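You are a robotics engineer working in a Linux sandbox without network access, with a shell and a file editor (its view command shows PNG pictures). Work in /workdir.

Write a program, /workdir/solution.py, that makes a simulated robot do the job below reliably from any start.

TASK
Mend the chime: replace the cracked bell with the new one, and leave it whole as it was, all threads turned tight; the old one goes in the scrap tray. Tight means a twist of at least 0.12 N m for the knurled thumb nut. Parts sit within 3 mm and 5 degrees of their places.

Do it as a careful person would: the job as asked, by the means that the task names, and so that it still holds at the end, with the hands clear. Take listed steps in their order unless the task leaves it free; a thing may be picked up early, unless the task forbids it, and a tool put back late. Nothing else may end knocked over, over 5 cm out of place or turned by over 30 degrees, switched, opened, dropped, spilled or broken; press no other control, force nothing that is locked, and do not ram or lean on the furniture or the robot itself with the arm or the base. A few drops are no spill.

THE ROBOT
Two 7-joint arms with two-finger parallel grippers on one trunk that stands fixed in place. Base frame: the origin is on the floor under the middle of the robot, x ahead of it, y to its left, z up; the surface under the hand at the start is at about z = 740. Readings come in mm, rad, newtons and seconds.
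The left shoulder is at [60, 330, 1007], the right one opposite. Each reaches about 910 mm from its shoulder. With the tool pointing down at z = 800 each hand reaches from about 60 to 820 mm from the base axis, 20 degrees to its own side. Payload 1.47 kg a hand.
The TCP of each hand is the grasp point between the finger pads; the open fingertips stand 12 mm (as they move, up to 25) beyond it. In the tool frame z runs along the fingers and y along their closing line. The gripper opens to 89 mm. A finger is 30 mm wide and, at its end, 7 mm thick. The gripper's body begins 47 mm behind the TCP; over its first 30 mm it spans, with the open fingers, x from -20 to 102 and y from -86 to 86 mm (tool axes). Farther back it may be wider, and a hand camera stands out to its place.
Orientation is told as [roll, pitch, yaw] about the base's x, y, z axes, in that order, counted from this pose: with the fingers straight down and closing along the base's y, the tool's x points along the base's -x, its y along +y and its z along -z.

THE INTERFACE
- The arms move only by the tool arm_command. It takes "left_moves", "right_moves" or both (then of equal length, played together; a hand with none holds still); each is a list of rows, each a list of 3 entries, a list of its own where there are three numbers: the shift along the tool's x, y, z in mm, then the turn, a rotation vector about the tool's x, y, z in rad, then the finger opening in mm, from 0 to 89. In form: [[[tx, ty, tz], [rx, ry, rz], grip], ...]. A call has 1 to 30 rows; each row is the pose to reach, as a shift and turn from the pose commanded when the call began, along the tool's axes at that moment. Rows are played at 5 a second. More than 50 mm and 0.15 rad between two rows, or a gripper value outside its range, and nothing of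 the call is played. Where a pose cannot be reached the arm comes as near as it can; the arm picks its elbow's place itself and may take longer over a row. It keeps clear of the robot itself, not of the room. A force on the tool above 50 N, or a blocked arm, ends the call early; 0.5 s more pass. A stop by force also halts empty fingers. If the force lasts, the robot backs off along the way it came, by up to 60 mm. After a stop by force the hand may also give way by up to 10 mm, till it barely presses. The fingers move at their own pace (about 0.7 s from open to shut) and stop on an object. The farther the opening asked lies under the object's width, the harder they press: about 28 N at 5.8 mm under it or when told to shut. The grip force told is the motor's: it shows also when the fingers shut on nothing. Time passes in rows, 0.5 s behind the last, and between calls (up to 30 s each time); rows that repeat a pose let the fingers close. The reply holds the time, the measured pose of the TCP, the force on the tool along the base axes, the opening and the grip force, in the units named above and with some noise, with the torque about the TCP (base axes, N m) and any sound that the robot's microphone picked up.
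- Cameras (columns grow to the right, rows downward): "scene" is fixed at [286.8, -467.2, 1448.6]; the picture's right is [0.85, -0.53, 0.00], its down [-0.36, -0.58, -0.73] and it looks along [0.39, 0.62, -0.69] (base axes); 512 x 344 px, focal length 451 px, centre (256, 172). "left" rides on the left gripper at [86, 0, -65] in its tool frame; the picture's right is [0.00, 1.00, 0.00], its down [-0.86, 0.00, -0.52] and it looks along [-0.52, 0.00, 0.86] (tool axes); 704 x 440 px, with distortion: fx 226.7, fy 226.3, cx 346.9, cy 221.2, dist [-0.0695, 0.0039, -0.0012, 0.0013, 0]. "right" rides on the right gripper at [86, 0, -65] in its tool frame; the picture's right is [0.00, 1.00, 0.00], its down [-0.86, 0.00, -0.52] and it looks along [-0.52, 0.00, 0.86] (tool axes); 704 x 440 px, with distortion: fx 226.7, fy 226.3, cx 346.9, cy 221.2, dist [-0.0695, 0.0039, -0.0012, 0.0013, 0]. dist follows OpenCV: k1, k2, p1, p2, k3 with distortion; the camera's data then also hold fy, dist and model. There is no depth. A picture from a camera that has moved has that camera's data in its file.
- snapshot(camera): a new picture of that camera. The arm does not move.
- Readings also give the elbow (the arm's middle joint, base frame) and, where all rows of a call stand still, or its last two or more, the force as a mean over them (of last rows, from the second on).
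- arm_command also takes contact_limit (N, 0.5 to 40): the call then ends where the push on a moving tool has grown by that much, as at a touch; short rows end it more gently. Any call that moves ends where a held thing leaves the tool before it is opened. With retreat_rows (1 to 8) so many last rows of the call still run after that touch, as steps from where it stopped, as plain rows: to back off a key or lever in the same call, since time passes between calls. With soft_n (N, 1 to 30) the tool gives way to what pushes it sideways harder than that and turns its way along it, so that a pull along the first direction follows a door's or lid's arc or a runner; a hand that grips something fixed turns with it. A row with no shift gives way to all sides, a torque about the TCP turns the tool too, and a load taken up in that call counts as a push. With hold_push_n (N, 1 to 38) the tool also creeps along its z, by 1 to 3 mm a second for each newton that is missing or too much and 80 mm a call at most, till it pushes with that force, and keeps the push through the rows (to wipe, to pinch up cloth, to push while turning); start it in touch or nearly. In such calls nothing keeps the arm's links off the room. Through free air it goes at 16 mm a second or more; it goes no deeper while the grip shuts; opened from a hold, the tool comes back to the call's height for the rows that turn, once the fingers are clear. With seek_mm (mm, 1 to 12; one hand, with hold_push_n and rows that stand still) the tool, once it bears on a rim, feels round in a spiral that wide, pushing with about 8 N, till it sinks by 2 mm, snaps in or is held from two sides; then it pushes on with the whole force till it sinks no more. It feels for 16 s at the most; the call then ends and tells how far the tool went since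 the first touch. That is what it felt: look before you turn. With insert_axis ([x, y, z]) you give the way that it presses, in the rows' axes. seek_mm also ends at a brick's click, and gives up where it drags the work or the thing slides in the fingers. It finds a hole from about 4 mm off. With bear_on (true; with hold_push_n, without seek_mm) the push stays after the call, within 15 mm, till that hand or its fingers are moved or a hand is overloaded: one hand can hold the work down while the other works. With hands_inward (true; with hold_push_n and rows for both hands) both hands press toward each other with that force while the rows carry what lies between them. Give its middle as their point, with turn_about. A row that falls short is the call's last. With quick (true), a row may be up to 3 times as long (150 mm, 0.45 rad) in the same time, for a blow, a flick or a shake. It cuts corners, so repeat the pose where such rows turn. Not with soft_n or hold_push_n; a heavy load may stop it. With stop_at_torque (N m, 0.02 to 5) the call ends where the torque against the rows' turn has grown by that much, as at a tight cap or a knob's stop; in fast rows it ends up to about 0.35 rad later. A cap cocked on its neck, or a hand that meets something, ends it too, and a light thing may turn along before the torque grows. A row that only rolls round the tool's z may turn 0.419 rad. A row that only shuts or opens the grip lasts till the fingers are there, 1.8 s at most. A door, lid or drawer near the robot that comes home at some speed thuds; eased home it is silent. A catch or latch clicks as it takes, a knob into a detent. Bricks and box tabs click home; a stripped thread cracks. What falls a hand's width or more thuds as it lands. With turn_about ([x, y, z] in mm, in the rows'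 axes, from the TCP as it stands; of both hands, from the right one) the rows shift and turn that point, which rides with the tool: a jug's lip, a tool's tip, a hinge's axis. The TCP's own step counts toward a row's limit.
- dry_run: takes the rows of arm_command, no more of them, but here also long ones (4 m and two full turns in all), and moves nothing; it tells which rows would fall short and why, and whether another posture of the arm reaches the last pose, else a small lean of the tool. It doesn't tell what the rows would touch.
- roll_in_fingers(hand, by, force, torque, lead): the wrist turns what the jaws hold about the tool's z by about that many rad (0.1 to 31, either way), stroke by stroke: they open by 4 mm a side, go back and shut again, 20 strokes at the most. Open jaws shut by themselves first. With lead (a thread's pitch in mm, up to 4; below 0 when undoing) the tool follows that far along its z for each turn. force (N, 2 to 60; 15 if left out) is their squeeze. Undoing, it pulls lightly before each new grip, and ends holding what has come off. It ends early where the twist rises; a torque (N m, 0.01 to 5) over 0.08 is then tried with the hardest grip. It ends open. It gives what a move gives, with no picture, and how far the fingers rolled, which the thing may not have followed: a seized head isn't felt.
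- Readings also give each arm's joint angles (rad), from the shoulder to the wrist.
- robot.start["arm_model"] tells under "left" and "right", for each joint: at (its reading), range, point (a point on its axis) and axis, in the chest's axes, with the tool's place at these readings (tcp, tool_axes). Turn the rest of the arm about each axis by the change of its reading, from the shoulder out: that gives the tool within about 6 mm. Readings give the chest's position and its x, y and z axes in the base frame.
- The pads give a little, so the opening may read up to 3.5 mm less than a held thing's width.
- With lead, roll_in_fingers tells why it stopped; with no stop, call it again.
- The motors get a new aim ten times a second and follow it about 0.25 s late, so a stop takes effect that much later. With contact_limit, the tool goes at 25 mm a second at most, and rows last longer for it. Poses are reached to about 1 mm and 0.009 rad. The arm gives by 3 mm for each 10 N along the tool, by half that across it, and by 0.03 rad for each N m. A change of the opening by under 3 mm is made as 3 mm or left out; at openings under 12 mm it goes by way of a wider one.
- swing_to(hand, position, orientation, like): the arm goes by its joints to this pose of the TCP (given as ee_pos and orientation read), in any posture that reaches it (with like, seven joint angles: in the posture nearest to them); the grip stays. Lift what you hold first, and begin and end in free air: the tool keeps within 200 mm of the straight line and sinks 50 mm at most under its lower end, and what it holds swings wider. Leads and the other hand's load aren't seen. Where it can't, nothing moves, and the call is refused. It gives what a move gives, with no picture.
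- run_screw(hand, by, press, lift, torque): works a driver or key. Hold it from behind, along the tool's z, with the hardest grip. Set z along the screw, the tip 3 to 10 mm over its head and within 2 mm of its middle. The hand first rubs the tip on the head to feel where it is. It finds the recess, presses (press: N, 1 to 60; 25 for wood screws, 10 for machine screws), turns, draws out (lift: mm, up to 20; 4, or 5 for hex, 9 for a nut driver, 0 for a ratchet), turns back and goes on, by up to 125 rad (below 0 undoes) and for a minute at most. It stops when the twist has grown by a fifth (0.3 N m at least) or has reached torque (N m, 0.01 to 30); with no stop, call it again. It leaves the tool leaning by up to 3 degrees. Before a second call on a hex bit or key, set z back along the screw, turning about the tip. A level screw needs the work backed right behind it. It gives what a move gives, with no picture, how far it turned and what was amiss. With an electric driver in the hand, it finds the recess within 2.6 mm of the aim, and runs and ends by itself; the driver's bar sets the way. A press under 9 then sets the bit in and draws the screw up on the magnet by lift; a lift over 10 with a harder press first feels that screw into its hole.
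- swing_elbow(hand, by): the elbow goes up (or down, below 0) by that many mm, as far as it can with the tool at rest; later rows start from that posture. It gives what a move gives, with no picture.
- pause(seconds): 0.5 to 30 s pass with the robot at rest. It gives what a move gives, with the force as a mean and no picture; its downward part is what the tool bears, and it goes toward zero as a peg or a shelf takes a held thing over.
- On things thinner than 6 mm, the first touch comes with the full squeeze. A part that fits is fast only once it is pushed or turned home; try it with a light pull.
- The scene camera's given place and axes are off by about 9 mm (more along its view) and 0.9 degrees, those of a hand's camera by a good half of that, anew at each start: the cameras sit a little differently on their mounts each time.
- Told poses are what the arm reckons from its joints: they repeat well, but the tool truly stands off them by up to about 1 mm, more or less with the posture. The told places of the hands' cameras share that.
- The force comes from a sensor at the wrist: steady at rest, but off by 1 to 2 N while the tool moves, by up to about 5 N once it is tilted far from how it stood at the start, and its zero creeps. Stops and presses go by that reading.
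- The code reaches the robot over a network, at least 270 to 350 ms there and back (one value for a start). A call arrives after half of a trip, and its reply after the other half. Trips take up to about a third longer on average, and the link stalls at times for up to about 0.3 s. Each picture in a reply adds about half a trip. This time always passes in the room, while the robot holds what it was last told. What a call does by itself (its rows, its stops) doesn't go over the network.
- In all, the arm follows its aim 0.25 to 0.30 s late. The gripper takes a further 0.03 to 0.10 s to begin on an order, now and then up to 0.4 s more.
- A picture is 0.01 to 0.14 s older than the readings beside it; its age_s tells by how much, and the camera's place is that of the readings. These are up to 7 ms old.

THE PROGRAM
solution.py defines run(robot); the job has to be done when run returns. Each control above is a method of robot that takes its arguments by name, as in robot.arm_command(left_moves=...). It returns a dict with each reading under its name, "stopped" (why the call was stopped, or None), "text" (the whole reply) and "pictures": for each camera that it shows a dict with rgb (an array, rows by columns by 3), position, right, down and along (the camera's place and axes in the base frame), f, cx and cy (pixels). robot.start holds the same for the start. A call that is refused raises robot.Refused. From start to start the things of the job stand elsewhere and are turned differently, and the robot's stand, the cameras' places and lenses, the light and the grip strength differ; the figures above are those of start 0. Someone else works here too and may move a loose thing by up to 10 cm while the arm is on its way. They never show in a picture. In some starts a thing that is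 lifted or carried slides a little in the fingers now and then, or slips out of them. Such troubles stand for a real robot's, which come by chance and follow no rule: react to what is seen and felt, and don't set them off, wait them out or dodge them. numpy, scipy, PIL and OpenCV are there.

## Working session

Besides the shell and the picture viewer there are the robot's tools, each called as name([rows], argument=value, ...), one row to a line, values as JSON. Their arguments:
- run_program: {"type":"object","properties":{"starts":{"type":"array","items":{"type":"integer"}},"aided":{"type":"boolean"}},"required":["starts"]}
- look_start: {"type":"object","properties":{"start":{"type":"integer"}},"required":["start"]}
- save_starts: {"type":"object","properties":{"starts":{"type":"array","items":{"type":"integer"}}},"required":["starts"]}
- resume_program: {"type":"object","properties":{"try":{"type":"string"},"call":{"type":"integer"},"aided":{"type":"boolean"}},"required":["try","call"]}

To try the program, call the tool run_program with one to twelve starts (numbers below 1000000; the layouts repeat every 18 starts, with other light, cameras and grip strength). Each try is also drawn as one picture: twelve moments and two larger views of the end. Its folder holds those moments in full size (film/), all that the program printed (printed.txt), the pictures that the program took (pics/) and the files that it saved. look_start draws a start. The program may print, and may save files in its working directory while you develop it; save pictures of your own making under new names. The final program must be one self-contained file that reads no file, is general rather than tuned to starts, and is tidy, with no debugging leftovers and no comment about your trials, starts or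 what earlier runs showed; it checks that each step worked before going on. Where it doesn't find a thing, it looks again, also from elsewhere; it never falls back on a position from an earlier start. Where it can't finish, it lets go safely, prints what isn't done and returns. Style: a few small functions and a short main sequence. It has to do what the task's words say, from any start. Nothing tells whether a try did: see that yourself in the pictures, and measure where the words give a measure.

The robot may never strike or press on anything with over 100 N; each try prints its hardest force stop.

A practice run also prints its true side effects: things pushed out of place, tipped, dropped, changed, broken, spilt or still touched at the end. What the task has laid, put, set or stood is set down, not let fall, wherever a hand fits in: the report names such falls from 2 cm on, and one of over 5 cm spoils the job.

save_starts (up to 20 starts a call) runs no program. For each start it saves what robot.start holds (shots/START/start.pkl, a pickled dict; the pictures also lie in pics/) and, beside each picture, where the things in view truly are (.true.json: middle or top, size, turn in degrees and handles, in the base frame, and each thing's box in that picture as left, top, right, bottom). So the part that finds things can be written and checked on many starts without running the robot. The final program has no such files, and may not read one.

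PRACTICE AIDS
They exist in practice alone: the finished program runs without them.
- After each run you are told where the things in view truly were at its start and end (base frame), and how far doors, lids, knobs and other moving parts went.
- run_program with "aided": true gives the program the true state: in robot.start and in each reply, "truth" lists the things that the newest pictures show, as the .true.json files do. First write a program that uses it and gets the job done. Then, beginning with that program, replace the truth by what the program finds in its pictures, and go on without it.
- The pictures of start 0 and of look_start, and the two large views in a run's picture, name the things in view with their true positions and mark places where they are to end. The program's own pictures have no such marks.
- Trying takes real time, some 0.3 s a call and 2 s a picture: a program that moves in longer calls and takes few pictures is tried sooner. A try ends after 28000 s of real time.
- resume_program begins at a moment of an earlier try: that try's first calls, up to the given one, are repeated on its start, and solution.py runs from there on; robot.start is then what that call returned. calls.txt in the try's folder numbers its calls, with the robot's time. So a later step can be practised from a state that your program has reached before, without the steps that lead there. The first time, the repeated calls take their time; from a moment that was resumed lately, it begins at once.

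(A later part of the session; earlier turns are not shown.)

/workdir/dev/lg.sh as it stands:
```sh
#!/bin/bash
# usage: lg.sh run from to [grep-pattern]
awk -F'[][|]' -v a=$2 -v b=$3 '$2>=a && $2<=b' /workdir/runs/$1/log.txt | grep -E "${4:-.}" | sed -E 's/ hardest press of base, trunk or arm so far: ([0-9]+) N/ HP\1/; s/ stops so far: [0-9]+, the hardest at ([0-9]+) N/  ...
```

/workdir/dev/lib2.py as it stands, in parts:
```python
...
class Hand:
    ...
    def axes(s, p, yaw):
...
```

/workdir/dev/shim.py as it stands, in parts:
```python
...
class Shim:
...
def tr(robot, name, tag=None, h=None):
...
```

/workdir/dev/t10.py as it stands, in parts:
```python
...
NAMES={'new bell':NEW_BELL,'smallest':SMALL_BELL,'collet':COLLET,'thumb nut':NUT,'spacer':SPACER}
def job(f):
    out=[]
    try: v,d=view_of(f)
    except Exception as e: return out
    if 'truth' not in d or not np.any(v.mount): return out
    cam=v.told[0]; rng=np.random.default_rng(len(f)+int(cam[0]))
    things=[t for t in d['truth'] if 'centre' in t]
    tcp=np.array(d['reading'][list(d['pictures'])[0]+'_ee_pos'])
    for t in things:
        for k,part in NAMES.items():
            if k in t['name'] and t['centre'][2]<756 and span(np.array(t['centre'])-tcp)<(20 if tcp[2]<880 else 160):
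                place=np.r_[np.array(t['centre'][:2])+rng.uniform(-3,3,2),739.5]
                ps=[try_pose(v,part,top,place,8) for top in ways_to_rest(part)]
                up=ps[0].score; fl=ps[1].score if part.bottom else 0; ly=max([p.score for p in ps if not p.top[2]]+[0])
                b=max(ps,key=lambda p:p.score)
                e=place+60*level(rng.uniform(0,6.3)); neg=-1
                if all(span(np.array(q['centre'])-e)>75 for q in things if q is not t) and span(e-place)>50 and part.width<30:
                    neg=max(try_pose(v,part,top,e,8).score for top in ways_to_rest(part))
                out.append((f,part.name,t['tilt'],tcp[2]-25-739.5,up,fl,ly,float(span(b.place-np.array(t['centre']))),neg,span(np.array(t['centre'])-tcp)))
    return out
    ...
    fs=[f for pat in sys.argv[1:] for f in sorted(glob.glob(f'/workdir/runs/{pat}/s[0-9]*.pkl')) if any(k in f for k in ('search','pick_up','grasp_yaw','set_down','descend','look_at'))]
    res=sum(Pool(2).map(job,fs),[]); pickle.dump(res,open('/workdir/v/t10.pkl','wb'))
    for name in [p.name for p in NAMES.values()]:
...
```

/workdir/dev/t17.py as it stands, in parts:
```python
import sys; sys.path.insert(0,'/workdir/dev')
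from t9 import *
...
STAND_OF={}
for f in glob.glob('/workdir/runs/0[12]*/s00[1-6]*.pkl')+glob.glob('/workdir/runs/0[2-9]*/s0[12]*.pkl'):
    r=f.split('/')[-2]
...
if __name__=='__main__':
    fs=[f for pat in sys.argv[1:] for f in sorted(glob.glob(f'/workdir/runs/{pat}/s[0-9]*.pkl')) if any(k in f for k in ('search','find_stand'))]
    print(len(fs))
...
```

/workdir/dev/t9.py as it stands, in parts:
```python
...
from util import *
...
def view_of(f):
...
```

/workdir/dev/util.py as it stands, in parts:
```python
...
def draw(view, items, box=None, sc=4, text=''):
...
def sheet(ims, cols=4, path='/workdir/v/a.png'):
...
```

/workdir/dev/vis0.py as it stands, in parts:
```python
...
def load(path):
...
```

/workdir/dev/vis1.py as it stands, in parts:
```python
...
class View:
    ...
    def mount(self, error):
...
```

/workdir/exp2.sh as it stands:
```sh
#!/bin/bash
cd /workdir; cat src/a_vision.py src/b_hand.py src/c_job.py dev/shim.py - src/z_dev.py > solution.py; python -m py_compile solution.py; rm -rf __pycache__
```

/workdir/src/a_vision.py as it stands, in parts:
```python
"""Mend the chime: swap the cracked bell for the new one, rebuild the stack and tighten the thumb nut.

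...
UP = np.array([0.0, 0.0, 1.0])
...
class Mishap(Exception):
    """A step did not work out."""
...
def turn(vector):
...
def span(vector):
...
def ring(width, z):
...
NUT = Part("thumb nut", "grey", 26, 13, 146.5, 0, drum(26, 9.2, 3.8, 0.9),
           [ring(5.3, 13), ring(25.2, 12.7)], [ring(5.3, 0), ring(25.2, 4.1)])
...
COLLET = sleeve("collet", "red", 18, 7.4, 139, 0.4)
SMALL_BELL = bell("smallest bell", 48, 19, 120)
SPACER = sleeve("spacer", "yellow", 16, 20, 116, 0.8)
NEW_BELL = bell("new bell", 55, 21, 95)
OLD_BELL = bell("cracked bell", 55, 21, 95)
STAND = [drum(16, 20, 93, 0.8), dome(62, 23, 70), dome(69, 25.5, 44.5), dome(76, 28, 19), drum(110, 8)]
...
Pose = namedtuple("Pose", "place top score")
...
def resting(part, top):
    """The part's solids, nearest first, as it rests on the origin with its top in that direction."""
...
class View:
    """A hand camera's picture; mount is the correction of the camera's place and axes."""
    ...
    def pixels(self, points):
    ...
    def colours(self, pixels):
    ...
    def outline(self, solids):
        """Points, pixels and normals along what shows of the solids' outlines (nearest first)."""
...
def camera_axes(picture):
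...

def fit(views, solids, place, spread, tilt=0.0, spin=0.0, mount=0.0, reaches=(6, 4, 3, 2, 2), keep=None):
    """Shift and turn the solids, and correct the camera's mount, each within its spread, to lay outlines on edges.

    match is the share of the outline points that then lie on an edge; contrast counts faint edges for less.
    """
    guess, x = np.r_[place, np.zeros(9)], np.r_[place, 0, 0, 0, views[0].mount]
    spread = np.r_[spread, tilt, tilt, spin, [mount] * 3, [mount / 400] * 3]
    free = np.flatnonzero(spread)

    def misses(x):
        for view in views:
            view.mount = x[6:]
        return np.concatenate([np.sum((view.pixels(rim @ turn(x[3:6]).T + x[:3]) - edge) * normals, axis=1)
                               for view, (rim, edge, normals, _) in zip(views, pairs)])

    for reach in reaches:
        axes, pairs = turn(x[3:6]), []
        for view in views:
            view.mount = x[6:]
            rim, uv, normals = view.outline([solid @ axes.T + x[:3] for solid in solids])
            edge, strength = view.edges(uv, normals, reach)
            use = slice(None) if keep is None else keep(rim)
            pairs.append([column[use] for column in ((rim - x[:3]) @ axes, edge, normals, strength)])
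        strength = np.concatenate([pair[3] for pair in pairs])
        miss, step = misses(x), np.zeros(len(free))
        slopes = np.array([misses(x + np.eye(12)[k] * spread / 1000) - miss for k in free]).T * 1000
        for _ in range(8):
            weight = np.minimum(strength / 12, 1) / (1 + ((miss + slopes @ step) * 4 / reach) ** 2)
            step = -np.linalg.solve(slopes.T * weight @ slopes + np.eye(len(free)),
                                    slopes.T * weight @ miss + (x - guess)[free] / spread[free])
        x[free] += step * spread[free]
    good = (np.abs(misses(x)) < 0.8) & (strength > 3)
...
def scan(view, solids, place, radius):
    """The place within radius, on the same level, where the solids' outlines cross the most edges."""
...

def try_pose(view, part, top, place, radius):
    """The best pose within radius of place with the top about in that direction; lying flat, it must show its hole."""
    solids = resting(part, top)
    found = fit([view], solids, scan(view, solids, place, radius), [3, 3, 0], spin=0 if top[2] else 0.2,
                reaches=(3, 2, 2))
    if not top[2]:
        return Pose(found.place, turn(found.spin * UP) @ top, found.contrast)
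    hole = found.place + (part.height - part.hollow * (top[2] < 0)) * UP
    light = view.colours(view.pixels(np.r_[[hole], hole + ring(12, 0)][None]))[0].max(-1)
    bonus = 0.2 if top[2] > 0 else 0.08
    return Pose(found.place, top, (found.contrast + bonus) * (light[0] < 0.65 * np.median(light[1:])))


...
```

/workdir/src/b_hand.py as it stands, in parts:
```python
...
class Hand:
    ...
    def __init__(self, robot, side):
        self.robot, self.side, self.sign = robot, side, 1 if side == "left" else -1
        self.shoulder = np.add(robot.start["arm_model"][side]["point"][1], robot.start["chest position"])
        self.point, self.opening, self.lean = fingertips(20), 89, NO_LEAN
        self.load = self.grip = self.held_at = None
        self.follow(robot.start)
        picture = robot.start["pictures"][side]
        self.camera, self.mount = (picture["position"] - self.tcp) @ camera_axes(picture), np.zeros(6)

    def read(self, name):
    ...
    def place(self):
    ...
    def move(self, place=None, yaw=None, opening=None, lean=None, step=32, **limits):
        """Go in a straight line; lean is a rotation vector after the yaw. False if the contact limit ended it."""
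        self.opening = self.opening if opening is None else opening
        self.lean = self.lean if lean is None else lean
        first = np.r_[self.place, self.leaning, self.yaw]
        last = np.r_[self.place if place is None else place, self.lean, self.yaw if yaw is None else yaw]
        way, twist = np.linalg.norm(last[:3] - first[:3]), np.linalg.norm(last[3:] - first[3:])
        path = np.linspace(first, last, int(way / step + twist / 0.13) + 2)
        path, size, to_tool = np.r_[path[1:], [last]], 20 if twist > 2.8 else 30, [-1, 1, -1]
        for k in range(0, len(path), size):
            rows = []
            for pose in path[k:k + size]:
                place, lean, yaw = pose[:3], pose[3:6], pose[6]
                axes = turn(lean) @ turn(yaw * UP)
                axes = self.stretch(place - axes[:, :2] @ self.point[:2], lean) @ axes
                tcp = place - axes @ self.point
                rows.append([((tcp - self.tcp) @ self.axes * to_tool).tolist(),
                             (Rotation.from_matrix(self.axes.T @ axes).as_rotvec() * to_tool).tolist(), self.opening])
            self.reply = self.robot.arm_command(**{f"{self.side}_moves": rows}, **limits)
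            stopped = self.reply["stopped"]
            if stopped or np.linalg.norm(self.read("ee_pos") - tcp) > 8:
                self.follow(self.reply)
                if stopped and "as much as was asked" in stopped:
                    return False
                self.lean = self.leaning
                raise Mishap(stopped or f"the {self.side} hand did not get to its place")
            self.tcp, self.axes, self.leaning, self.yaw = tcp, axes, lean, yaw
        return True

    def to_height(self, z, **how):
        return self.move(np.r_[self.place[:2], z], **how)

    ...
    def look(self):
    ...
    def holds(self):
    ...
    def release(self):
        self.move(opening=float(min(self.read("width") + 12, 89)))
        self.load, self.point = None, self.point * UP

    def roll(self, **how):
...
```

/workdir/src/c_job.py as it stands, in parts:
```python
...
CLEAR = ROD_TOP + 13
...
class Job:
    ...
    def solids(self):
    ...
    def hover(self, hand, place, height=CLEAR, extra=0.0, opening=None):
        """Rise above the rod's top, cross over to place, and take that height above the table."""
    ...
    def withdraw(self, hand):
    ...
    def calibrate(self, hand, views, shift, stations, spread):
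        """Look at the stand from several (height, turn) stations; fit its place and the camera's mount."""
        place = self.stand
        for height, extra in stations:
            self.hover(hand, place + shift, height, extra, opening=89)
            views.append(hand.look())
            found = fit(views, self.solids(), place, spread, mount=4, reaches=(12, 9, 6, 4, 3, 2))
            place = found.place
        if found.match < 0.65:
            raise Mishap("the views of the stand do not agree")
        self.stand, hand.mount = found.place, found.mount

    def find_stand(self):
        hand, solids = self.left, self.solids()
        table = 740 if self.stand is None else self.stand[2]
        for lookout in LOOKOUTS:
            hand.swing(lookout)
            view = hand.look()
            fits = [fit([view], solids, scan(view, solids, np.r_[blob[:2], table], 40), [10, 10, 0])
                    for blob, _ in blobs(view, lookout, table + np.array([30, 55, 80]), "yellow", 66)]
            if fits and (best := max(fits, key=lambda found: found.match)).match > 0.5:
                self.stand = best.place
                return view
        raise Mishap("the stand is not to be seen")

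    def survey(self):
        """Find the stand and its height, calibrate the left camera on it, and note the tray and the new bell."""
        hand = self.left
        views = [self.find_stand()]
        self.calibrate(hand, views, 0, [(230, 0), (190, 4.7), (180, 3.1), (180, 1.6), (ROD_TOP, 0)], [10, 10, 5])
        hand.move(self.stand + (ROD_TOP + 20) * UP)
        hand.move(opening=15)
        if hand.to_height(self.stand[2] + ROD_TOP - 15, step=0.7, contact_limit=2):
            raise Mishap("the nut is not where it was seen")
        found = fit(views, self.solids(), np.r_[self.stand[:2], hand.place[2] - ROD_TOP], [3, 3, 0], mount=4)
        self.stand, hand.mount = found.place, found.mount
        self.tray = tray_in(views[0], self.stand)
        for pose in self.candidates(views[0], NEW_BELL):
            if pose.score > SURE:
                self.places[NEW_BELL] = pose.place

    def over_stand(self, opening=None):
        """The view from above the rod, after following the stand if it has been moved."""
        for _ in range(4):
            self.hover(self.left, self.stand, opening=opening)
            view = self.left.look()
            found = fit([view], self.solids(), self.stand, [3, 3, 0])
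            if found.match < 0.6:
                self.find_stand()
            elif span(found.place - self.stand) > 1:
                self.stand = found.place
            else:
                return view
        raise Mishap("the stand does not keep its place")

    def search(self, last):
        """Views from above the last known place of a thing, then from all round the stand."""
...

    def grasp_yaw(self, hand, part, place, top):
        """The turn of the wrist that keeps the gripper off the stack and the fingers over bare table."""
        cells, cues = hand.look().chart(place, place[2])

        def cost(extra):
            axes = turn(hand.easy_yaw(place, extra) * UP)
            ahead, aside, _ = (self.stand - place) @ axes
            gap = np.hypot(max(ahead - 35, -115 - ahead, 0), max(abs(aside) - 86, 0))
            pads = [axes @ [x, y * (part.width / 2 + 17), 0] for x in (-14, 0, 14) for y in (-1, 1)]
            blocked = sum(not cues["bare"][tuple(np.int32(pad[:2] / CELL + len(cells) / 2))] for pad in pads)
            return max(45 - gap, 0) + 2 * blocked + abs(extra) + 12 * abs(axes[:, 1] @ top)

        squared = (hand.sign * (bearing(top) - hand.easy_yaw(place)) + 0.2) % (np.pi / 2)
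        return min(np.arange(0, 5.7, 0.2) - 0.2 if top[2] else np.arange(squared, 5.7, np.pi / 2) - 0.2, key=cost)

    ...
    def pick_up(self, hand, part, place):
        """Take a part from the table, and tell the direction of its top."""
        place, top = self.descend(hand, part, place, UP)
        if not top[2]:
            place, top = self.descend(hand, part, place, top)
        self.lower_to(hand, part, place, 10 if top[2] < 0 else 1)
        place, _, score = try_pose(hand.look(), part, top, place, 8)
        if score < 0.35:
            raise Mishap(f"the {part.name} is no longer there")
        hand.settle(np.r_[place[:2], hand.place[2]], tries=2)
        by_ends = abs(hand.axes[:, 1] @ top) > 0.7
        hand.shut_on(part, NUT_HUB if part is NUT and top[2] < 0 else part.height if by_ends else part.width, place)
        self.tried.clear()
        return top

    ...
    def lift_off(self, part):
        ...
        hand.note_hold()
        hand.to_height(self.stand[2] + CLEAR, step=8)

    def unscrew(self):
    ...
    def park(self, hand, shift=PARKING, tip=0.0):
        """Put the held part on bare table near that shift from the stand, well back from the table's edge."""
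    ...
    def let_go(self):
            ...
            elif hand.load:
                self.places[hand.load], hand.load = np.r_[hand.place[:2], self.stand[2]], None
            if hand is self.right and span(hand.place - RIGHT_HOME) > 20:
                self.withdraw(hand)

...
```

View /workdir/runs/032_start67/film.png

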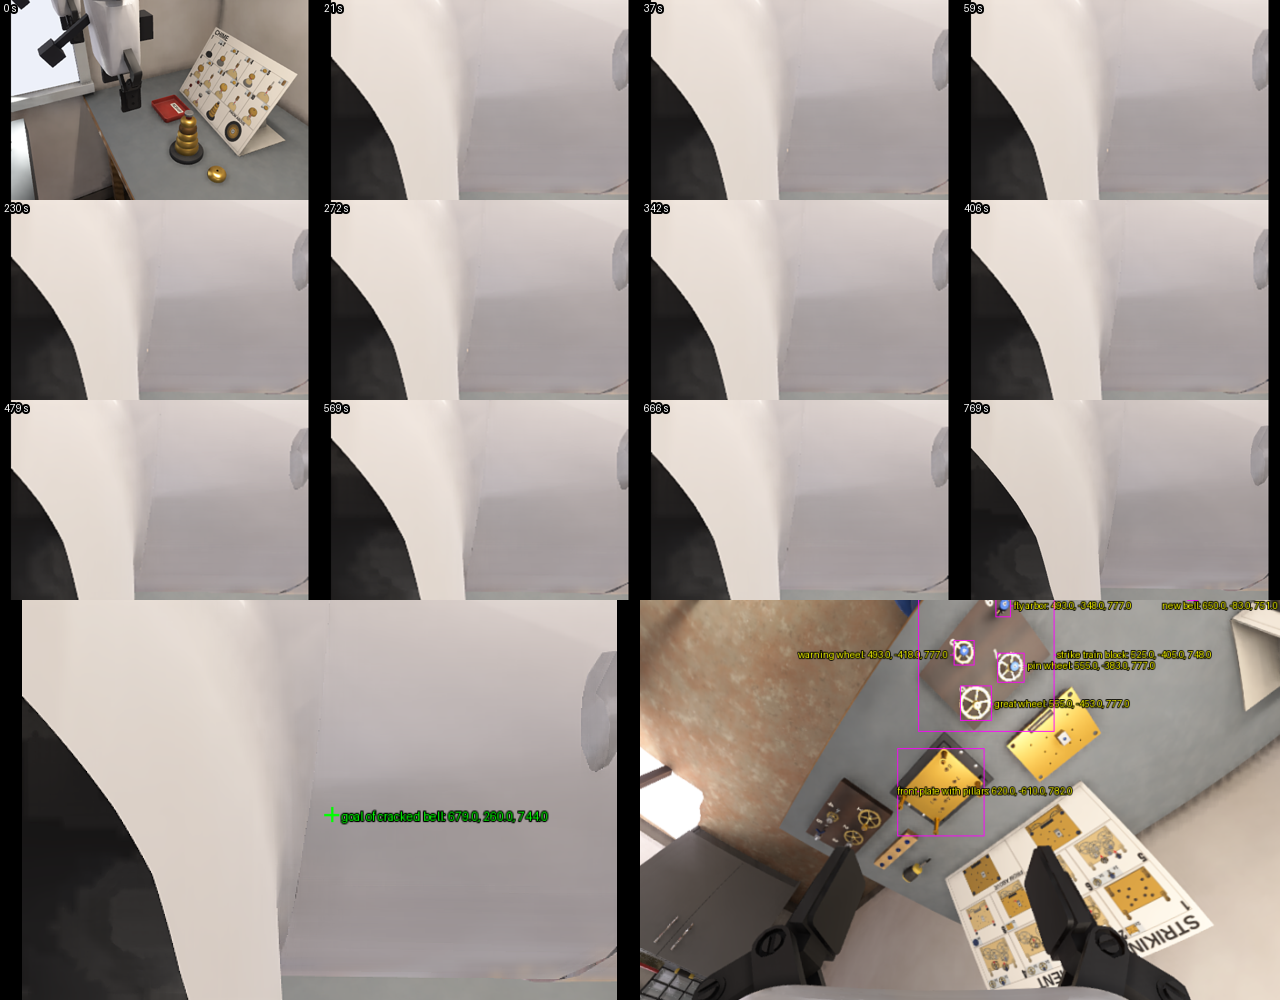

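```bash
cd /workdir; F='s/(boxwood s|red fibre|knurled t|cracked b|new bell)\[[-0-9, ]+\]t[0-9]+ ?//g; s/fetch>locate>//; s/fetch>//'; echo 66; W=260 dev/lg.sh 032_start66 84 99 'mv|MISH|sight|pic' | sed -E "$F" | cut -c1-170; echo 65; W=200 dev/lg.sh 032_start65 262 277 'HOLD|MISH|shut'; echo 70; W=200 dev/lg.sh 032_start70 0 45 'fit|MISH'
```

```text
66
[84|321] pic 16 lift_off>note_hold>look 
[85|324] mv l lift_off [619.9 39.8 937.8] [-0. 0. -0.02] F [0.5 -0.8 -0.6] w 47.9 gf 24.3 el 272
[86|327] mv l take_off>park>hover [550.2 170.1 937. ] [0. 0. 0.13] F [0.4 -0.9 -0.5] w 47.9 gf 24.6 el 317
[88|328] pic 17 take_off>park>look 
[89|331] mv l take_off>park>hover [507. 115.6 937.5] [0. 0. 0.01] F [0.2 -0.7 -0.4] w 47.9 gf 25.2 el 308
[90|333] mv l take_off>park>set_down [506.4 115.4 784.6] [0. 0. 0.01] F [0.4 -0.8 -0.5] w 47.9 gf 24.9 el 304
[91|338] mv l take_off>park>set_down [507.2 115.5 764.5] [0. 0. 0.01] F [0.1 -0.8 0.2] w 47.9 gf 24.7 el 302 row20: touch
[92|339] mv l take_off>park>set_down>release [507.2 115.5 764.5] [0. 0. 0.01] F [0.2 -0.8 0.4] w 60.5 gf 0.1 el 302
[93|341] mv l take_off>park>set_down [506.4 115.5 809.7] [0. 0. 0.01] F [0.3 -0.9 0.2] w 60.5 gf 0.1 el 307
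[95|342] pic 18 take_off>park>set_down>look smallest [507, 116, 749]t0 
[95|342] sight take_off>park>set_down smallest bell [507.3 115.61 740.16] [0. 0. 1.] 0.00
[95|342] MISHAP take_off>park>set_down the smallest bell is not where it was put
[96|345] mv l search>hover [507.2 115.4 938.2] [0. 0. 0.01] F [0.1 -0.8 0. ] w 60.5 gf 0.0 el 308
[97|346] mv l search>hover [506.2 116.2 938.1] [0. 0. 0.01] F [0.1 -0.8 0.3] w 60.5 gf 0.2 el 308
[99|348] pic 19 search>look smallest [507, 116, 749]t0 
[99|348] sight candidates smallest bell [507.02 115.88 740.16] [0. 0. 1.] 1.07
[99|348] sight candidates smallest bell [500.46 -51.7 740.16] [0. 0. 1.] 0.00
65
[270|631] mv l fetch>pick_up>shut_on [600.2 282.2 765.9] [-0. -0. 0.36] F [-0.2 0.5 -0.1] w 18.1 gf 28.3 el 367
[272|632] HOLD collet point [0.39 0. -26.64] [0.15 0.17 -26.65] t1.7 m0.84 [0.29 0.22 -26.64] t0.0 m0.95
[276|639] HOLD collet point [0.34 0. -26.64] [1.05 0.16 -26.35] t1.6 m0.91 [1.49 0.18 -26.65] t0.0 m0.91
[276|639] MISHAP put_on>thread_on>check_hold the collet has slid in the fingers
70
[4|6] fit survey>find_stand [727.02 93.35 740. ] d [0.52 0.35 0. ] tilt 0.0 m 0.75 c 0.69
[7|10] fit survey>calibrate [729.19 93.89 737.46] d [2.17 0.54 -2.54] tilt 0.0 m 0.82 c 0.69 [0.69 0.13 -3. -0.12 0.03 -0.02]
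[11|22] fit survey>calibrate [728.33 94.91 736.06] d [-0.86 1.02 -1.41] tilt 0.0 m 0.65 c 0.49 [1.75 -1.03 -2.73 -0.09 0.04 0.01]
[14|27] fit survey>calibrate [727.45 94.13 734.68] d [-0.89 -0.78 -1.38] tilt 0.0 m 0.60 c 0.41 [1.32 -2.95 -2.32 -0.16 0. 0.03]
[17|33] fit survey>calibrate [725.78 93.09 733.97] d [-1.66 -1.04 -0.71] tilt 0.0 m 0.57 c 0.37 [0.23 -4.2 -3.25 -0.07 0.05 0.02]
[20|38] fit survey>calibrate [721.44 91.2 737.6 ] d [-4.34 -1.89 3.63] tilt 0.0 m 0.62 c 0.49 [-0.97 -5.46 -7.28 0.08 -0.03 0.02]
[20|38] MISHAP survey>calibrate the views of the stand do not agree
[24|44] fit survey>find_stand [727.27 93.47 740. ] d [-1.23 0.47 0. ] tilt 0.0 m 0.74 c 0.67
[27|48] fit survey>calibrate [729.16 94.55 737.55] d [1.89 1.08 -2.45] tilt 0.0 m 0.83 c 0.70 [0.55 0.15 -2.77 -0.08 0.14 -0.16]
[31|60] fit survey>calibrate [726.87 95.68 736.73] d [-2.28 1.13 -0.82] tilt 0.0 m 0.67 c 0.51 [2.12 -1.93 -3.26 -0.05 0.1 -0.17]
[34|66] fit survey>calibrate [724.98 93.9 736.14] d [-1.89 -1.78 -0.59] tilt 0.0 m 0.60 c 0.42 [0.52 -2.21 -4.56 0.21 0.11 -0.15]
[37|71] fit survey>calibrate [720.47 90.83 737.98] d [-4.52 -3.07 1.84] tilt 0.0 m 0.80 c 0.66 [-1.83 -6.29 -7.31 0.09 0.06 -0.09]
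[40|77] fit survey>calibrate [720.36 90.8 738.71] d [-0.11 -0.04 0.73] tilt 0.0 m 0.83 c 0.68 [-1.77 -5.88 -7.95 0.1 0.05 -0.11]
[43|88] fit survey [720.32 90.82 739.46] d [-0.04 0.02 0. ] tilt 0.0 m 0.83 c 0.68 [-1.76 -5.48 -8.54 0.11 0.05 -0.12]
```

```bash
cd /workdir; python - <<'EOF'
s=open('src/a_vision.py').read()
s=s.replace("reaches=(6, 4, 3, 2, 2), keep=None):","reaches=(6, 4, 3, 2, 2), keep=None, seen_at=None):")
s=s.replace("""        for view in views:
            view.mount = x[6:]
            rim, uv, normals = view.outline([solid @ axes.T + x[:3] for solid in solids])
""","""        for view, at in zip(views, seen_at or [x[:3]] * len(views)):
            view.mount = x[6:]
            rim, uv, normals = view.outline([solid @ axes.T + at for solid in solids])
""")
s=s.replace("((rim - x[:3]) @ axes, edge, normals, strength)])\n        strength = np.concatenate([pair[3] for pair in pairs])","((rim - at) @ axes, edge, normals, strength)])\n        strength, seen_at = np.concatenate([pair[3] for pair in pairs]), None")
open('src/a_vision.py','w').write(s)
EOF
cat > dev/t22.py <<'EOF'
import sys; sys.path.insert(0,'/workdir/dev')
from t17 import *
SOL=[p.body+p.seat*UP for p in (NUT,COLLET,SMALL_BELL,SPACER,OLD_BELL)]+STAND
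def job(a):
    run,seed=a
    fs=sorted(glob.glob(f'/workdir/runs/{run}/s00[1-6]_*.pkl'))
    if len(fs)<6 or 'find_stand' not in fs[0] or any('calibrate' not in f for f in fs[1:]): return None
    S=STAND_OF[run]; rng=np.random.default_rng(seed+int(run.split('start')[1])*10)
    err=np.r_[rng.normal(0,1,3)*[4,4,6],rng.normal(0,0.008,3)]*(seed>0)
    def views():
        out=[]
        for f in fs:
            p=pic(f); ax=camera_axes(p); v=View(p,np.array(p['position'])+ax@err[:3],np.zeros(6)); v.told=(v.told[0],ax@turn(err[3:])); out.append(v)
        return out
    vs=views(); first=fit(vs[:1],SOL,scan(vs[0],SOL,np.r_[S[:2]+5,740],40),[10,10,0]).place; place=first
    for k in range(2,7):
        old=fit(vs[:k],SOL,place,[10,10,5],mount=4,reaches=(12,9,6,4,3,2)); place=old.place
    vs=views()
    at=[fit([v],SOL,scan(v,SOL,first,40),[10,10,0]).place for v in vs]
    new=fit(vs,SOL,first,[10,10,5],mount=4,reaches=(6,6,4,3,2,2),seen_at=at)
    return run,seed,np.linalg.norm(new.mount[:3]),old.match,span(old.place-S),new.match,span(new.place-S),new.place[2]-old.place[2],span(new.place-old.place)
runs=[r for r in STAND_OF if r[:3] in ('014','016','031','032')]
r=[x for x in Pool(2).map(job,[(r,s) for r in runs for s in range(3)]) if x]
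a=np.array([x[2:] for x in r]); print(len(a),'old bad',np.sum((a[:,1]<0.65)|(a[:,2]>2.5)),'new bad',np.sum((a[:,3]<0.65)|(a[:,4]>2.5)))
print('new match',np.percentile(a[:,3],[0,10,50]),'err',np.percentile(a[:,4],[50,90,100]),'diff to old',np.percentile(a[:,6],[50,80,90]))
for x in r:
    if x[3]<0.72 or x[5]<0.72: print(x[:2],np.array(x[2:]))
EOF
export OMP_NUM_THREADS=1 OPENBLAS_NUM_THREADS=1; time python dev/t22.py
```

```text
78 old bad 11 new bad 3
new match [0.81 0.82 0.85] err [ 1.24  2.03 85.92] diff to old [0.01 0.03 9.99]
('016_start53', 1) [12.31  0.55 11.33  0.88  1.32  0.96 10.01]
('016_start54', 1) [14.    0.56 12.3   0.83  2.06 -2.11 12.02]
('016_start54', 2) [11.69  0.56 10.13  0.83  2.05 -1.81  9.94]
('016_start51', 1) [11.2   0.56  9.33  0.84  1.09  1.87  9.98]
('032_start70', 1) [13.14  0.61 12.99  0.82  1.84  2.13 11.61]
('032_start70', 2) [15.18  0.61 11.79  0.82  1.86  1.07 10.71]
('032_start63', 2) [11.77  0.58 13.25  0.85  1.25  0.3  12.24]
('032_start65', 1) [9.49 0.58 8.31 0.86 0.89 1.96 7.6 ]
('032_start67', 0) [ 2.91  0.41 74.84  0.86 85.92 17.36 14.69]
('032_start67', 1) [ 4.53  0.38 68.86  0.86 85.92 22.55 19.95]
('032_start67', 2) [ 7.17  0.38 66.07  0.87 85.91 29.34 22.35]
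real	1m13.574s
user	2m18.823s
sys	0m3.926s
```

```bash
cd /workdir; export OMP_NUM_THREADS=1 OPENBLAS_NUM_THREADS=1; python dev/t10.py '01[3-6]*' '03[12]*' | grep -v -E 'tilt (180|  90| 90)' | grep -E 'bell|nut'; cat > dev/t23.py <<'EOF'
import sys; sys.path.insert(0,'/workdir/dev')
from t10 import *
res=pickle.load(open('/workdir/v/t10.pkl','rb')); ims=[]
for x in res:
    if x[2]<20 and x[4]<0.6 and 'start67' not in x[0]:
        part=[p for p in NAMES.values() if p.name==x[1]][0]; v,d=view_of(x[0])
        tcp=np.array(d['reading'][list(d['pictures'])[0]+'_ee_pos'])
        t=min([t for t in d['truth'] if x[1] in t['name'] and t['centre'][2]<756],key=lambda t:span(np.array(t['centre'])-tcp))
        P=np.r_[t['centre'][:2],739.5]; p=try_pose(v,part,UP,P,8); c=v.pixels(P+8*UP); w=62
        _,uv,_=v.outline([s+p.place for s in resting(part,UP)])
        ims.append(draw(v,[(uv,(0,255,0))],box=np.r_[c-w,c+w].astype(int).clip(0),sc=2,text=f"{x[0].split('/')[-2]} {x[0].split('/')[-1][:9]} h{x[3]:.0f} {p.score:.2f}"))
print(len(ims)); sheet(ims[:24],6)
EOF
python dev/t23.py
```

```text
new bell       tilt   0 h  -10 n  49 true min/med 0.47 0.83 other med/max 0.00 0.00 margin min 0.47 wrong 0 err max 4.6 neg max -1.00
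new bell       tilt   0 h   20 n  69 true min/med 0.00 0.86 other med/max 0.00 0.00 margin min 0.00 wrong 4 err max 10.9 neg max -1.00
new bell       tilt   0 h   60 n  59 true min/med 0.64 0.90 other med/max 0.00 0.00 margin min 0.64 wrong 0 err max 6.8 neg max -1.00
new bell       tilt   0 h  120 n 114 true min/med 0.73 1.09 other med/max 0.00 0.00 margin min 0.73 wrong 0 err max 2.4 neg max -1.00
new bell       tilt   0 h  200 n  13 true min/med 0.00 1.16 other med/max 0.00 0.00 margin min 0.00 wrong 2 err max 14.7 neg max -1.00
smallest bell  tilt   0 h  -10 n  35 true min/med 0.59 0.87 other med/max 0.00 0.00 margin min 0.59 wrong 0 err max 2.5 neg max -1.00
smallest bell  tilt   0 h   20 n  70 true min/med 0.00 0.96 other med/max 0.00 0.00 margin min 0.00 wrong 1 err max 2.2 neg max -1.00
smallest bell  tilt   0 h   60 n  36 true min/med 0.88 1.03 other med/max 0.00 0.00 margin min 0.88 wrong 0 err max 2.0 neg max -1.00
smallest bell  tilt   0 h  120 n 172 true min/med 0.00 1.12 other med/max 0.00 0.00 margin min 0.00 wrong 1 err max 2.5 neg max -1.00
smallest bell  tilt   0 h  200 n  55 true min/med 0.00 1.03 other med/max 0.00 0.68 margin min 0.00 wrong 2 err max 5.6 neg max -1.00
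thumb nut      tilt   0 h  -10 n  30 true min/med 0.69 0.85 other med/max 0.42 0.51 margin min 0.25 wrong 0 err max 2.3 neg max 0.46
thumb nut      tilt   0 h   20 n  64 true min/med 0.66 0.83 other med/max 0.51 0.67 margin min 0.08 wrong 0 err max 2.2 neg max 0.64
thumb nut      tilt   0 h   60 n  31 true min/med 0.95 1.14 other med/max 0.81 0.88 margin min 0.15 wrong 0 err max 2.1 neg max 0.36
thumb nut      tilt   0 h  120 n 289 true min/med 0.00 1.20 other med/max 0.92 1.08 margin min -0.51 wrong 9 err max 12.8 neg max 0.34
thumb nut      tilt   0 h  200 n  41 true min/med 0.00 1.20 other med/max 1.08 1.08 margin min -0.65 wrong 3 err max 10.3 neg max 0.24
25
```

View /workdir/v/a.png

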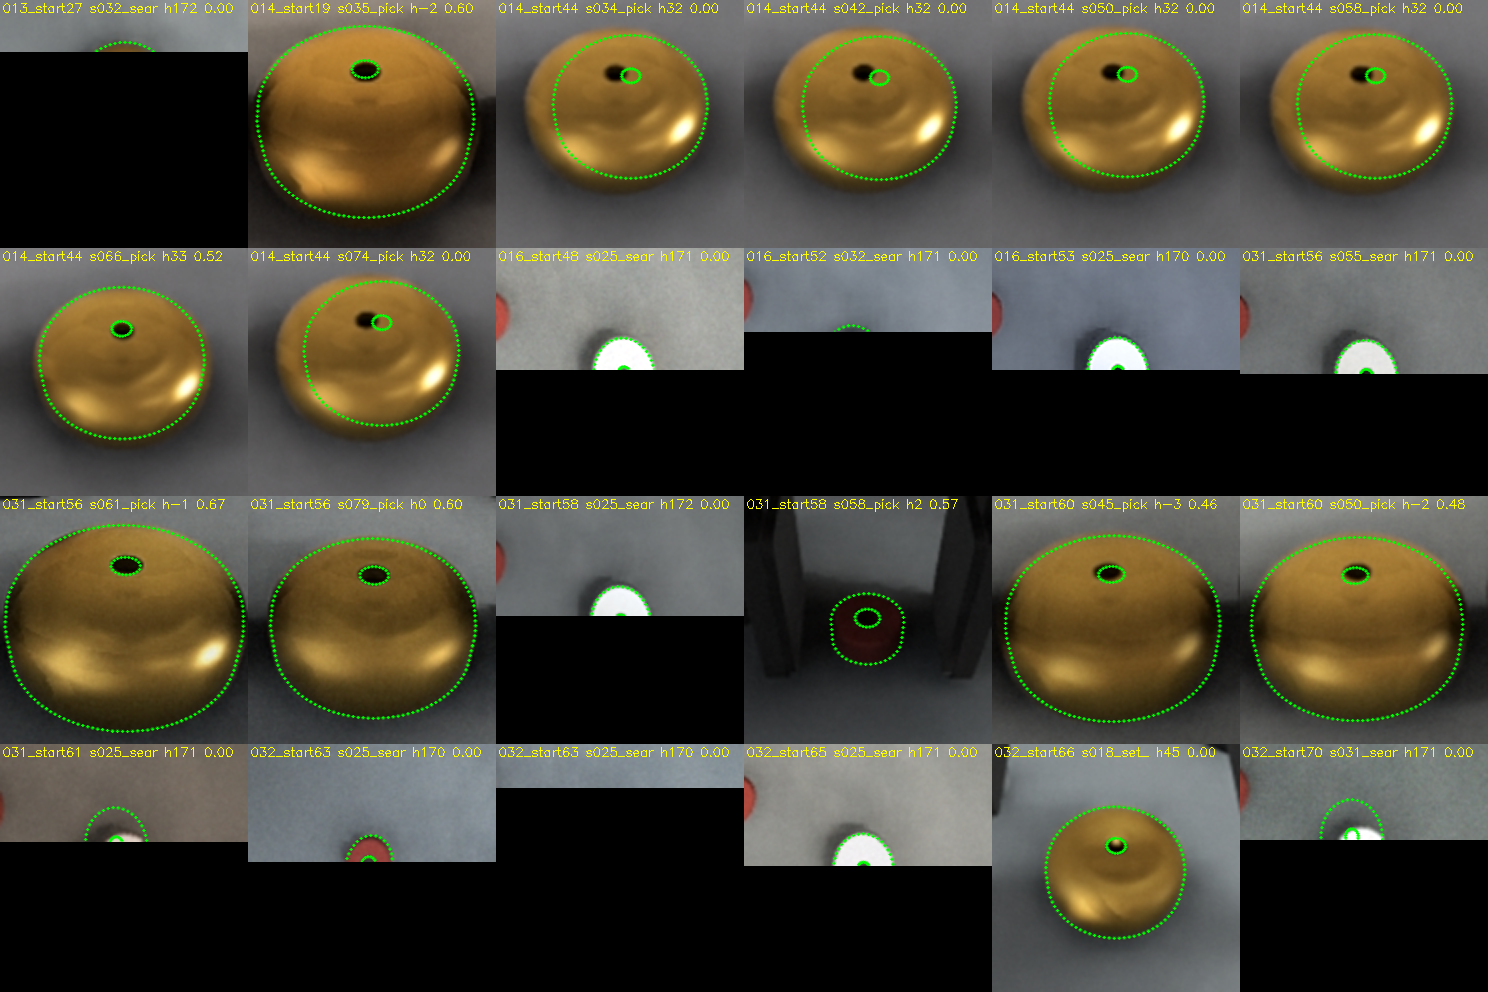

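```bash
cd /workdir; cat > dev/t24.py <<'EOF'
import sys; sys.path.insert(0,'/workdir/dev')
from t17 import *
def job(f):
    v,d=view_of(f); out=[]
    if not np.any(v.mount) or 'start67' in f: return out
    tcp=np.array(d['reading'][list(d['pictures'])[0]+'_ee_pos']); S=STAND_OF[f.split('/')[-2]]
    if tcp[2]<900: return out
    th=[t for t in d['truth'] if 'centre' in t]
    cells=S+np.array([[x,y,0] for x in range(-190,-60,10) for y in range(-250,250,10)]); rgb=v.colours(v.pixels(cells[None]))[0]; rgb=rgb[rgb.any(-1)]
    if len(rgb)<100: return out
    table=np.median(rgb,0)
    for t in th:
        c=np.array(t['centre'])
        if t['name'] in ('new bell','cracked bell') and c[2]<850 and span(c-tcp)<200:
            if c[2]>800 and ('over_stand' not in f or any(('smallest' in q['name'] or 'spacer' in q['name'] and q['centre'][2]>850) and span(np.array(q['centre'])-S)<5 and q['centre'][2]<900 for q in th) or d['reading']['left_gripper_force']>5): continue
            pts=c+np.concatenate([ring(w,6) for w in (14,22,30,38)]); rgb=v.colours(v.pixels(pts[None]))[0]
            if not rgb.any(-1).all(): continue
            m=np.median(rgb,0); hi=np.percentile(rgb,80,axis=0)
            out.append((t['name'],int(c[2]>800),t['tilt']>90,*np.log((m+12)/(table+12)),np.log((hi[1]+12)/(table[1]+12)),f,c))
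    return out
fs=[f for pat in ('01[46]*','03[12]*') for f in sorted(glob.glob(f'/workdir/runs/{pat}/s[0-9]*.pkl')) if any(k in f for k in ('search','grasp_yaw','over_stand'))]
r=sum(Pool(2).map(job,fs),[]); ims=[]
for key in sorted(set(x[:3] for x in r)):
    rr=[x for x in r if x[:3]==key]; a=np.array([x[3:7] for x in rr]); a=np.c_[a,a[:,0]-a[:,1],a[:,1]-a[:,2]]
    print(key,len(a),'R G B Ghi R-G G-B'); print(np.percentile(a,[2,20,50,80,98],axis=0))
    for x in rr[::max(1,len(rr)//10)][:10]:
        v,d=view_of(x[7]); c=v.pixels(x[8]); w=40; ims.append(draw(v,[],box=np.r_[c-w,c+w].astype(int).clip(0),sc=2,text=x[0][:3]+x[7].split('/')[-2][-3:]))
sheet(ims,10)
EOF
export OMP_NUM_THREADS=1 OPENBLAS_NUM_THREADS=1; python dev/t24.py
```

```text
('cracked bell', 0, False) 151 R G B Ghi R-G G-B
[[-1.31 -1.35 -1.33 -0.87  0.02 -0.04]
 [-0.9  -0.99 -1.13 -0.56  0.16  0.15]
 [-0.2  -0.54 -1.02 -0.42  0.34  0.48]
 [-0.15 -0.5  -0.98 -0.37  0.35  0.49]
 [-0.12 -0.45 -0.94 -0.33  0.37  0.51]]
('cracked bell', 1, False) 25 R G B Ghi R-G G-B
[[-0.51 -0.81 -1.27 -0.63  0.26  0.4 ]
 [-0.45 -0.76 -1.24 -0.59  0.29  0.46]
 [-0.42 -0.72 -1.2  -0.57  0.31  0.48]
 [-0.37 -0.69 -1.14 -0.54  0.32  0.49]
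 [-0.26 -0.57 -1.01 -0.44  0.33  0.51]]
('new bell', 0, False) 178 R G B Ghi R-G G-B
[[ 0.35  0.1  -0.61  0.42  0.03  0.27]
 [ 0.49  0.31 -0.36  0.53  0.1   0.47]
 [ 0.58  0.43 -0.18  0.65  0.18  0.63]
 [ 0.65  0.51  0.06  0.74  0.22  0.69]
 [ 0.74  0.6   0.23  0.84  0.25  0.72]]
('new bell', 0, True) 32 R G B Ghi R-G G-B
[[ 0.52  0.34 -0.2   0.59  0.11  0.33]
 [ 0.55  0.38 -0.16  0.62  0.13  0.38]
 [ 0.58  0.44  0.02  0.63  0.15  0.46]
 [ 0.62  0.45  0.07  0.65  0.18  0.57]
 [ 0.65  0.5   0.11  0.76  0.2   0.59]]
('new bell', 1, False) 24 R G B Ghi R-G G-B
[[-0.05 -0.3  -0.98 -0.08  0.23  0.65]
 [ 0.   -0.25 -0.93 -0.06  0.25  0.67]
 [ 0.03 -0.23 -0.91 -0.03  0.26  0.68]
 [ 0.07 -0.19 -0.88  0.01  0.28  0.69]
 [ 0.16 -0.12 -0.81  0.09  0.29  0.72]]
```

View /workdir/v/a.png

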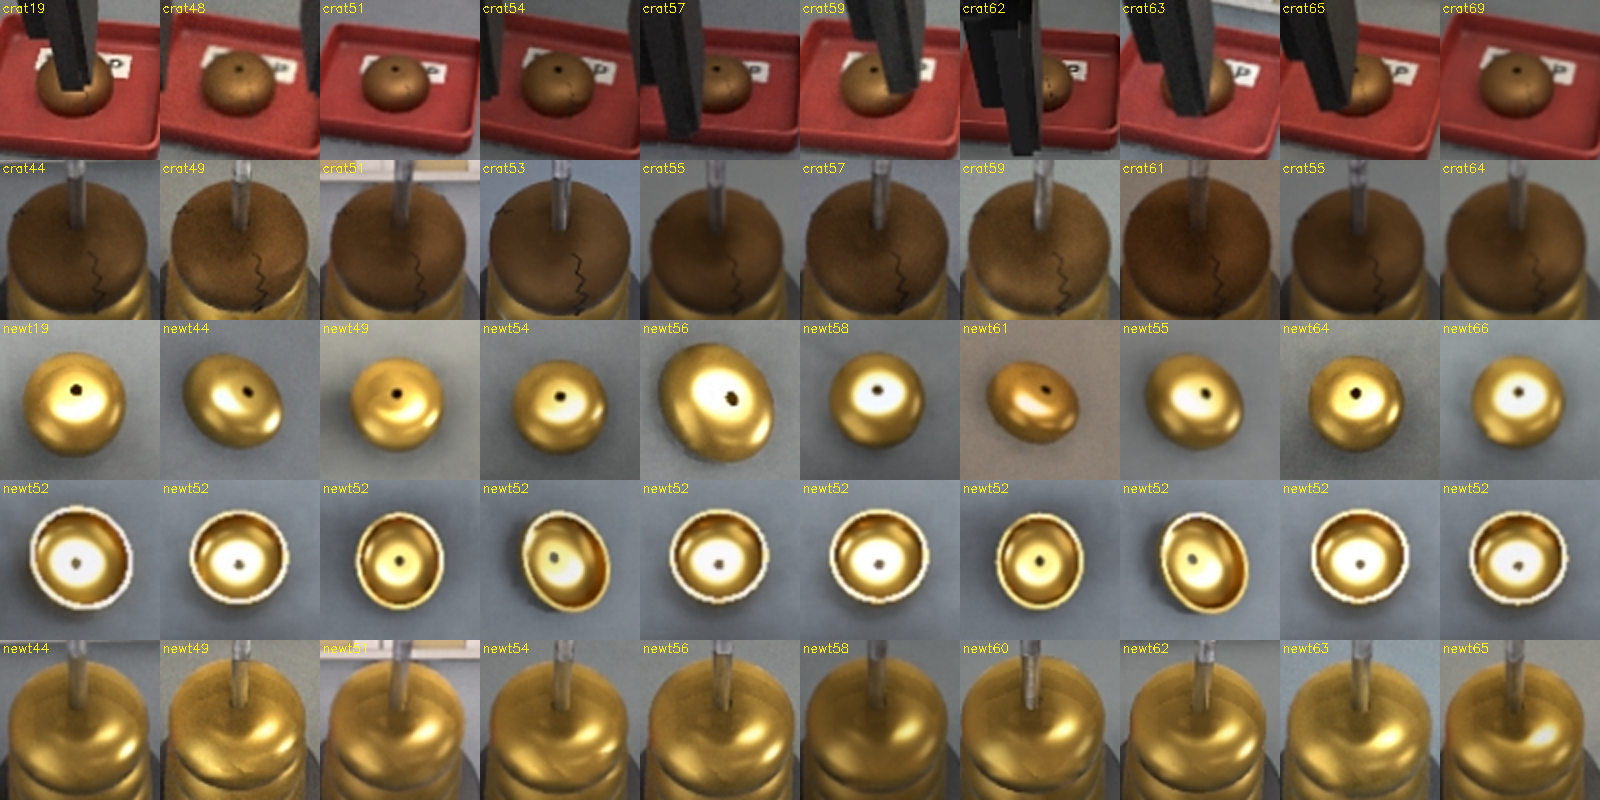

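```bash
cd /workdir; python - <<'EOF'
s=open('src/a_vision.py').read()
s=s.replace("""    light = view.colours(view.pixels(np.r_[[hole], hole + ring(12, 0)][None]))[0].max(-1)
    bonus = 0.2 if top[2] > 0 else 0.08
    return Pose(found.place, top, (found.contrast + bonus) * (light[0] < 0.65 * np.median(light[1:])))""",
"""    inner, outer = np.median(view.colours(view.pixels(hole + np.array([ring(2, 0), ring(12, 0)]))).max(-1), axis=1)
    bonus = 0.2 if top[2] > 0 else 0.08
    return Pose(found.place, top, (found.contrast + bonus) * (inner < 0.65 * outer))""")
s=s.replace('''    match is the share of the outline points that then lie on an edge; contrast counts faint edges for less.
''','''    seen_at tells for each view where to look for the edges first. match is the share of the outline points
    that end on an edge; contrast counts faint edges for less.
''')
s=s.replace('''def try_pose(view''','''def apparent_place(view, solids, place):
    """The fit of large solids that stand somewhere near place."""
    return fit([view], solids, scan(view, solids, place, 40), [10, 10, 0])


def try_pose(view''').replace("def apparent_place","def find_near")
open('src/a_vision.py','w').write(s)

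s=open('src/b_hand.py').read()
s=s.replace("""            self.tcp, self.axes, self.leaning, self.yaw = tcp, axes, lean, yaw
        return True
""","""            self.tcp, self.axes, self.leaning, self.yaw = tcp, axes, lean, yaw
            if self.load and not self.holds():
                raise Mishap(f"the {self.load.name} has slipped out of the fingers")
        return True
""")
s=s.replace("""        self.move(opening=float(min(self.read("width") + 12, 89)))
        self.load, self.point = None, self.point * UP
""","""        self.load = None
        self.move(opening=self.grip + 12)
        self.point = self.point * UP
""")
open('src/b_hand.py','w').write(s)

s=open('src/c_job.py').read()
s=s.replace("""        place = self.stand
        for height, extra in stations:
            self.hover(hand, place + shift, height, extra, opening=89)
            views.append(hand.look())
            found = fit(views, self.solids(), place, spread, mount=4, reaches=(12, 9, 6, 4, 3, 2))
            place = found.place
""","""        for height, extra in stations:
            self.hover(hand, self.stand + shift, height, extra, opening=89)
            views.append(hand.look())
        seen_at = [find_near(view, self.solids(), self.stand).place for view in views]
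        found = fit(views, self.solids(), self.stand, spread, mount=4, reaches=(6, 6, 4, 3, 2, 2), seen_at=seen_at)
""")
s=s.replace("""            fits = [fit([view], solids, scan(view, solids, np.r_[blob[:2], table], 40), [10, 10, 0])
""","""            fits = [find_near(view, self.solids(), np.r_[blob[:2], table])
""")
s=s.replace("hand, solids = self.left, self.solids()","hand = self.left")
s=s.replace("        if score < 0.35:\n","        if score < 0.25:\n")
s=s.replace("""        hand.to_height(self.stand[2] + CLEAR, step=8)
""","""        if not hand.to_height(self.stand[2] + CLEAR, step=5, contact_limit=10):
            hand.release()
            self.stacked.append(part)
            raise Mishap(f"the {part.name} sticks on the rod")
""")
s=s.replace("""                self.places[hand.load], hand.load = np.r_[hand.place[:2], self.stand[2]], None
""","""                self.places[hand.load] = np.r_[hand.place[:2], self.stand[2]]
                hand.release()
""")
open('src/c_job.py','w').write(s)
EOF
cat > dev/e_old.py <<'EOF'
def run(robot):
    robot = Shim(robot); job = Job(robot); h = job.left; T = 739.46; job.stand = S = np.array([719.11, 89.57, T]); job.stacked = []
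    h.mount = np.array([-1.85, 0.93, -2.45, 0.01 / 57, 0.57 / 57, 0.03 / 57]); job.tray = np.array([780, 310, T + 4])
    job.places = {k: np.array([*v, T]) for k, v in {NEW_BELL: (566, -20), SPACER: (602, 257), SMALL_BELL: (607, 164), NUT: (651, 220), COLLET: (649, 281)}.items()}
    job.withdraw(job.right)
    job.pick_up(h, OLD_BELL, np.array([783, 312, T + 4])); job.park(h, [-115, -40, 0]); print(tr(robot, 'cracked'))
    for v in job.search(job.places[OLD_BELL]): pass
    job.pick_up(h, OLD_BELL, job.places[OLD_BELL]); job.hover(h, np.array([620, 350, T]), 90); h.release(); h.move(); print(tr(robot, 'cracked'))
    for v in job.search(np.array([620, 350, T])): pass
EOF
./exp2.sh < dev/e_old.py
```

```text
(no output)
```

resume_program(try="016_start52", call=232, aided=true)

```text
start 52: the program ran to its end; ended at 763 s after 94 calls; force stops 0; side effects: wn cracked was dropped, not set down; picture: runs/033_start52/film.png
truly, at the start (base frame, mm): largest bell middle [720.0, 90.0, 773.0], turned -90.0 degrees; second largest bell middle [720.0, 90.0, 797.0], turned -90.0 degrees; middle bell middle [720.0, 90.0, 821.0], turned -90.0 degrees; new bell middle [621.0, -126.0, 751.0], turned 3.0 degrees; smallest bell middle [720.0, 90.0, 869.0], turned -90.0 degrees; red fibre collet middle [720.0, 90.0, 883.0], turned -90.0 degrees; knurled thumb nut middle [720.0, 90.0, 893.0], turned -90.0 degrees; cracked bell middle [720.0, 90.0, 845.0], turned -90.0 degrees; scrap top [780.0, 310.0, 744.0], turned -90.0 degrees
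truly, at the end (base frame, mm): largest bell middle [720.0, 90.0, 773.0], turned -90.0 degrees; second largest bell middle [720.0, 90.0, 797.0], turned -90.0 degrees; middle bell middle [720.0, 90.0, 821.0], turned -90.0 degrees; boxwood spacer middle [720.0, 90.0, 843.0], turned -90.0 degrees; new bell middle [566.0, -20.0, 751.0], turned -48.0 degrees; boxwood spacer middle [602.0, 257.0, 750.0], turned -78.0 degrees; smallest bell middle [607.0, 164.0, 749.0], turned -89.0 degrees; red fibre collet middle [649.0, 281.0, 744.0], turned -85.0 degrees; knurled thumb nut middle [651.0, 220.0, 746.0], turned -44.0 degrees; cracked bell middle [618.0, 365.0, 751.0], turned -70.0 degrees; scrap top [780.0, 310.0, 744.0], turned -90.0 degrees; bell stand middle [720.0, 90.0, 820.0], turned -90.0 degrees; warning wheel middle [593.0, -368.0, 777.0], turned -90.0 degrees; great wheel middle [655.0, -403.0, 777.0], turned -90.0 degrees; chime leaflet middle [990.0, 123.0, 873.0], turned -96.0 degrees; front plate with pillars middle [720.0, -560.0, 782.0], turned -90.0 degrees
[([585.0, 73.0, 751.0], 0, -96.0, [740.0, 761.0])]
[([618.0, 365.0, 751.0], 0, -70.0, [740.0, 761.0])]
```

```bash
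cd /workdir; sed -i "s/for pat in ('01\[46\]\*','03\[12\]\*')/for pat in sys.argv[1:]/; s/('search','grasp_yaw','over_stand')/('search','grasp_yaw','over_stand','park')/" dev/t24.py; sed -i "s#glob.glob('/workdir/runs/0\[12\]\*/s00\[1-6\]\*.pkl')#glob.glob('/workdir/runs/0[1-9]*/s00[1-6]*.pkl')#" dev/t17.py; export OMP_NUM_THREADS=1 OPENBLAS_NUM_THREADS=1; python dev/t24.py '033*'
```

```text
('cracked bell', 0, False) 8 R G B Ghi R-G G-B
[[-0.16 -0.5  -1.   -0.4   0.31  0.46]
 [ 0.07 -0.25 -0.73 -0.18  0.31  0.46]
 [ 0.13 -0.18 -0.65 -0.1   0.32  0.48]
 [ 0.17 -0.15 -0.64 -0.04  0.33  0.5 ]
 [ 0.22 -0.1  -0.56  0.03  0.34  0.5 ]]
('new bell', 0, True) 13 R G B Ghi R-G G-B
[[ 0.28  0.02 -0.66  0.32  0.13  0.41]
 [ 0.32  0.06 -0.61  0.35  0.14  0.47]
 [ 0.54  0.38 -0.15  0.61  0.18  0.57]
 [ 0.62  0.47 -0.01  0.66  0.25  0.68]
 [ 0.64  0.5   0.09  0.68  0.26  0.69]]
```

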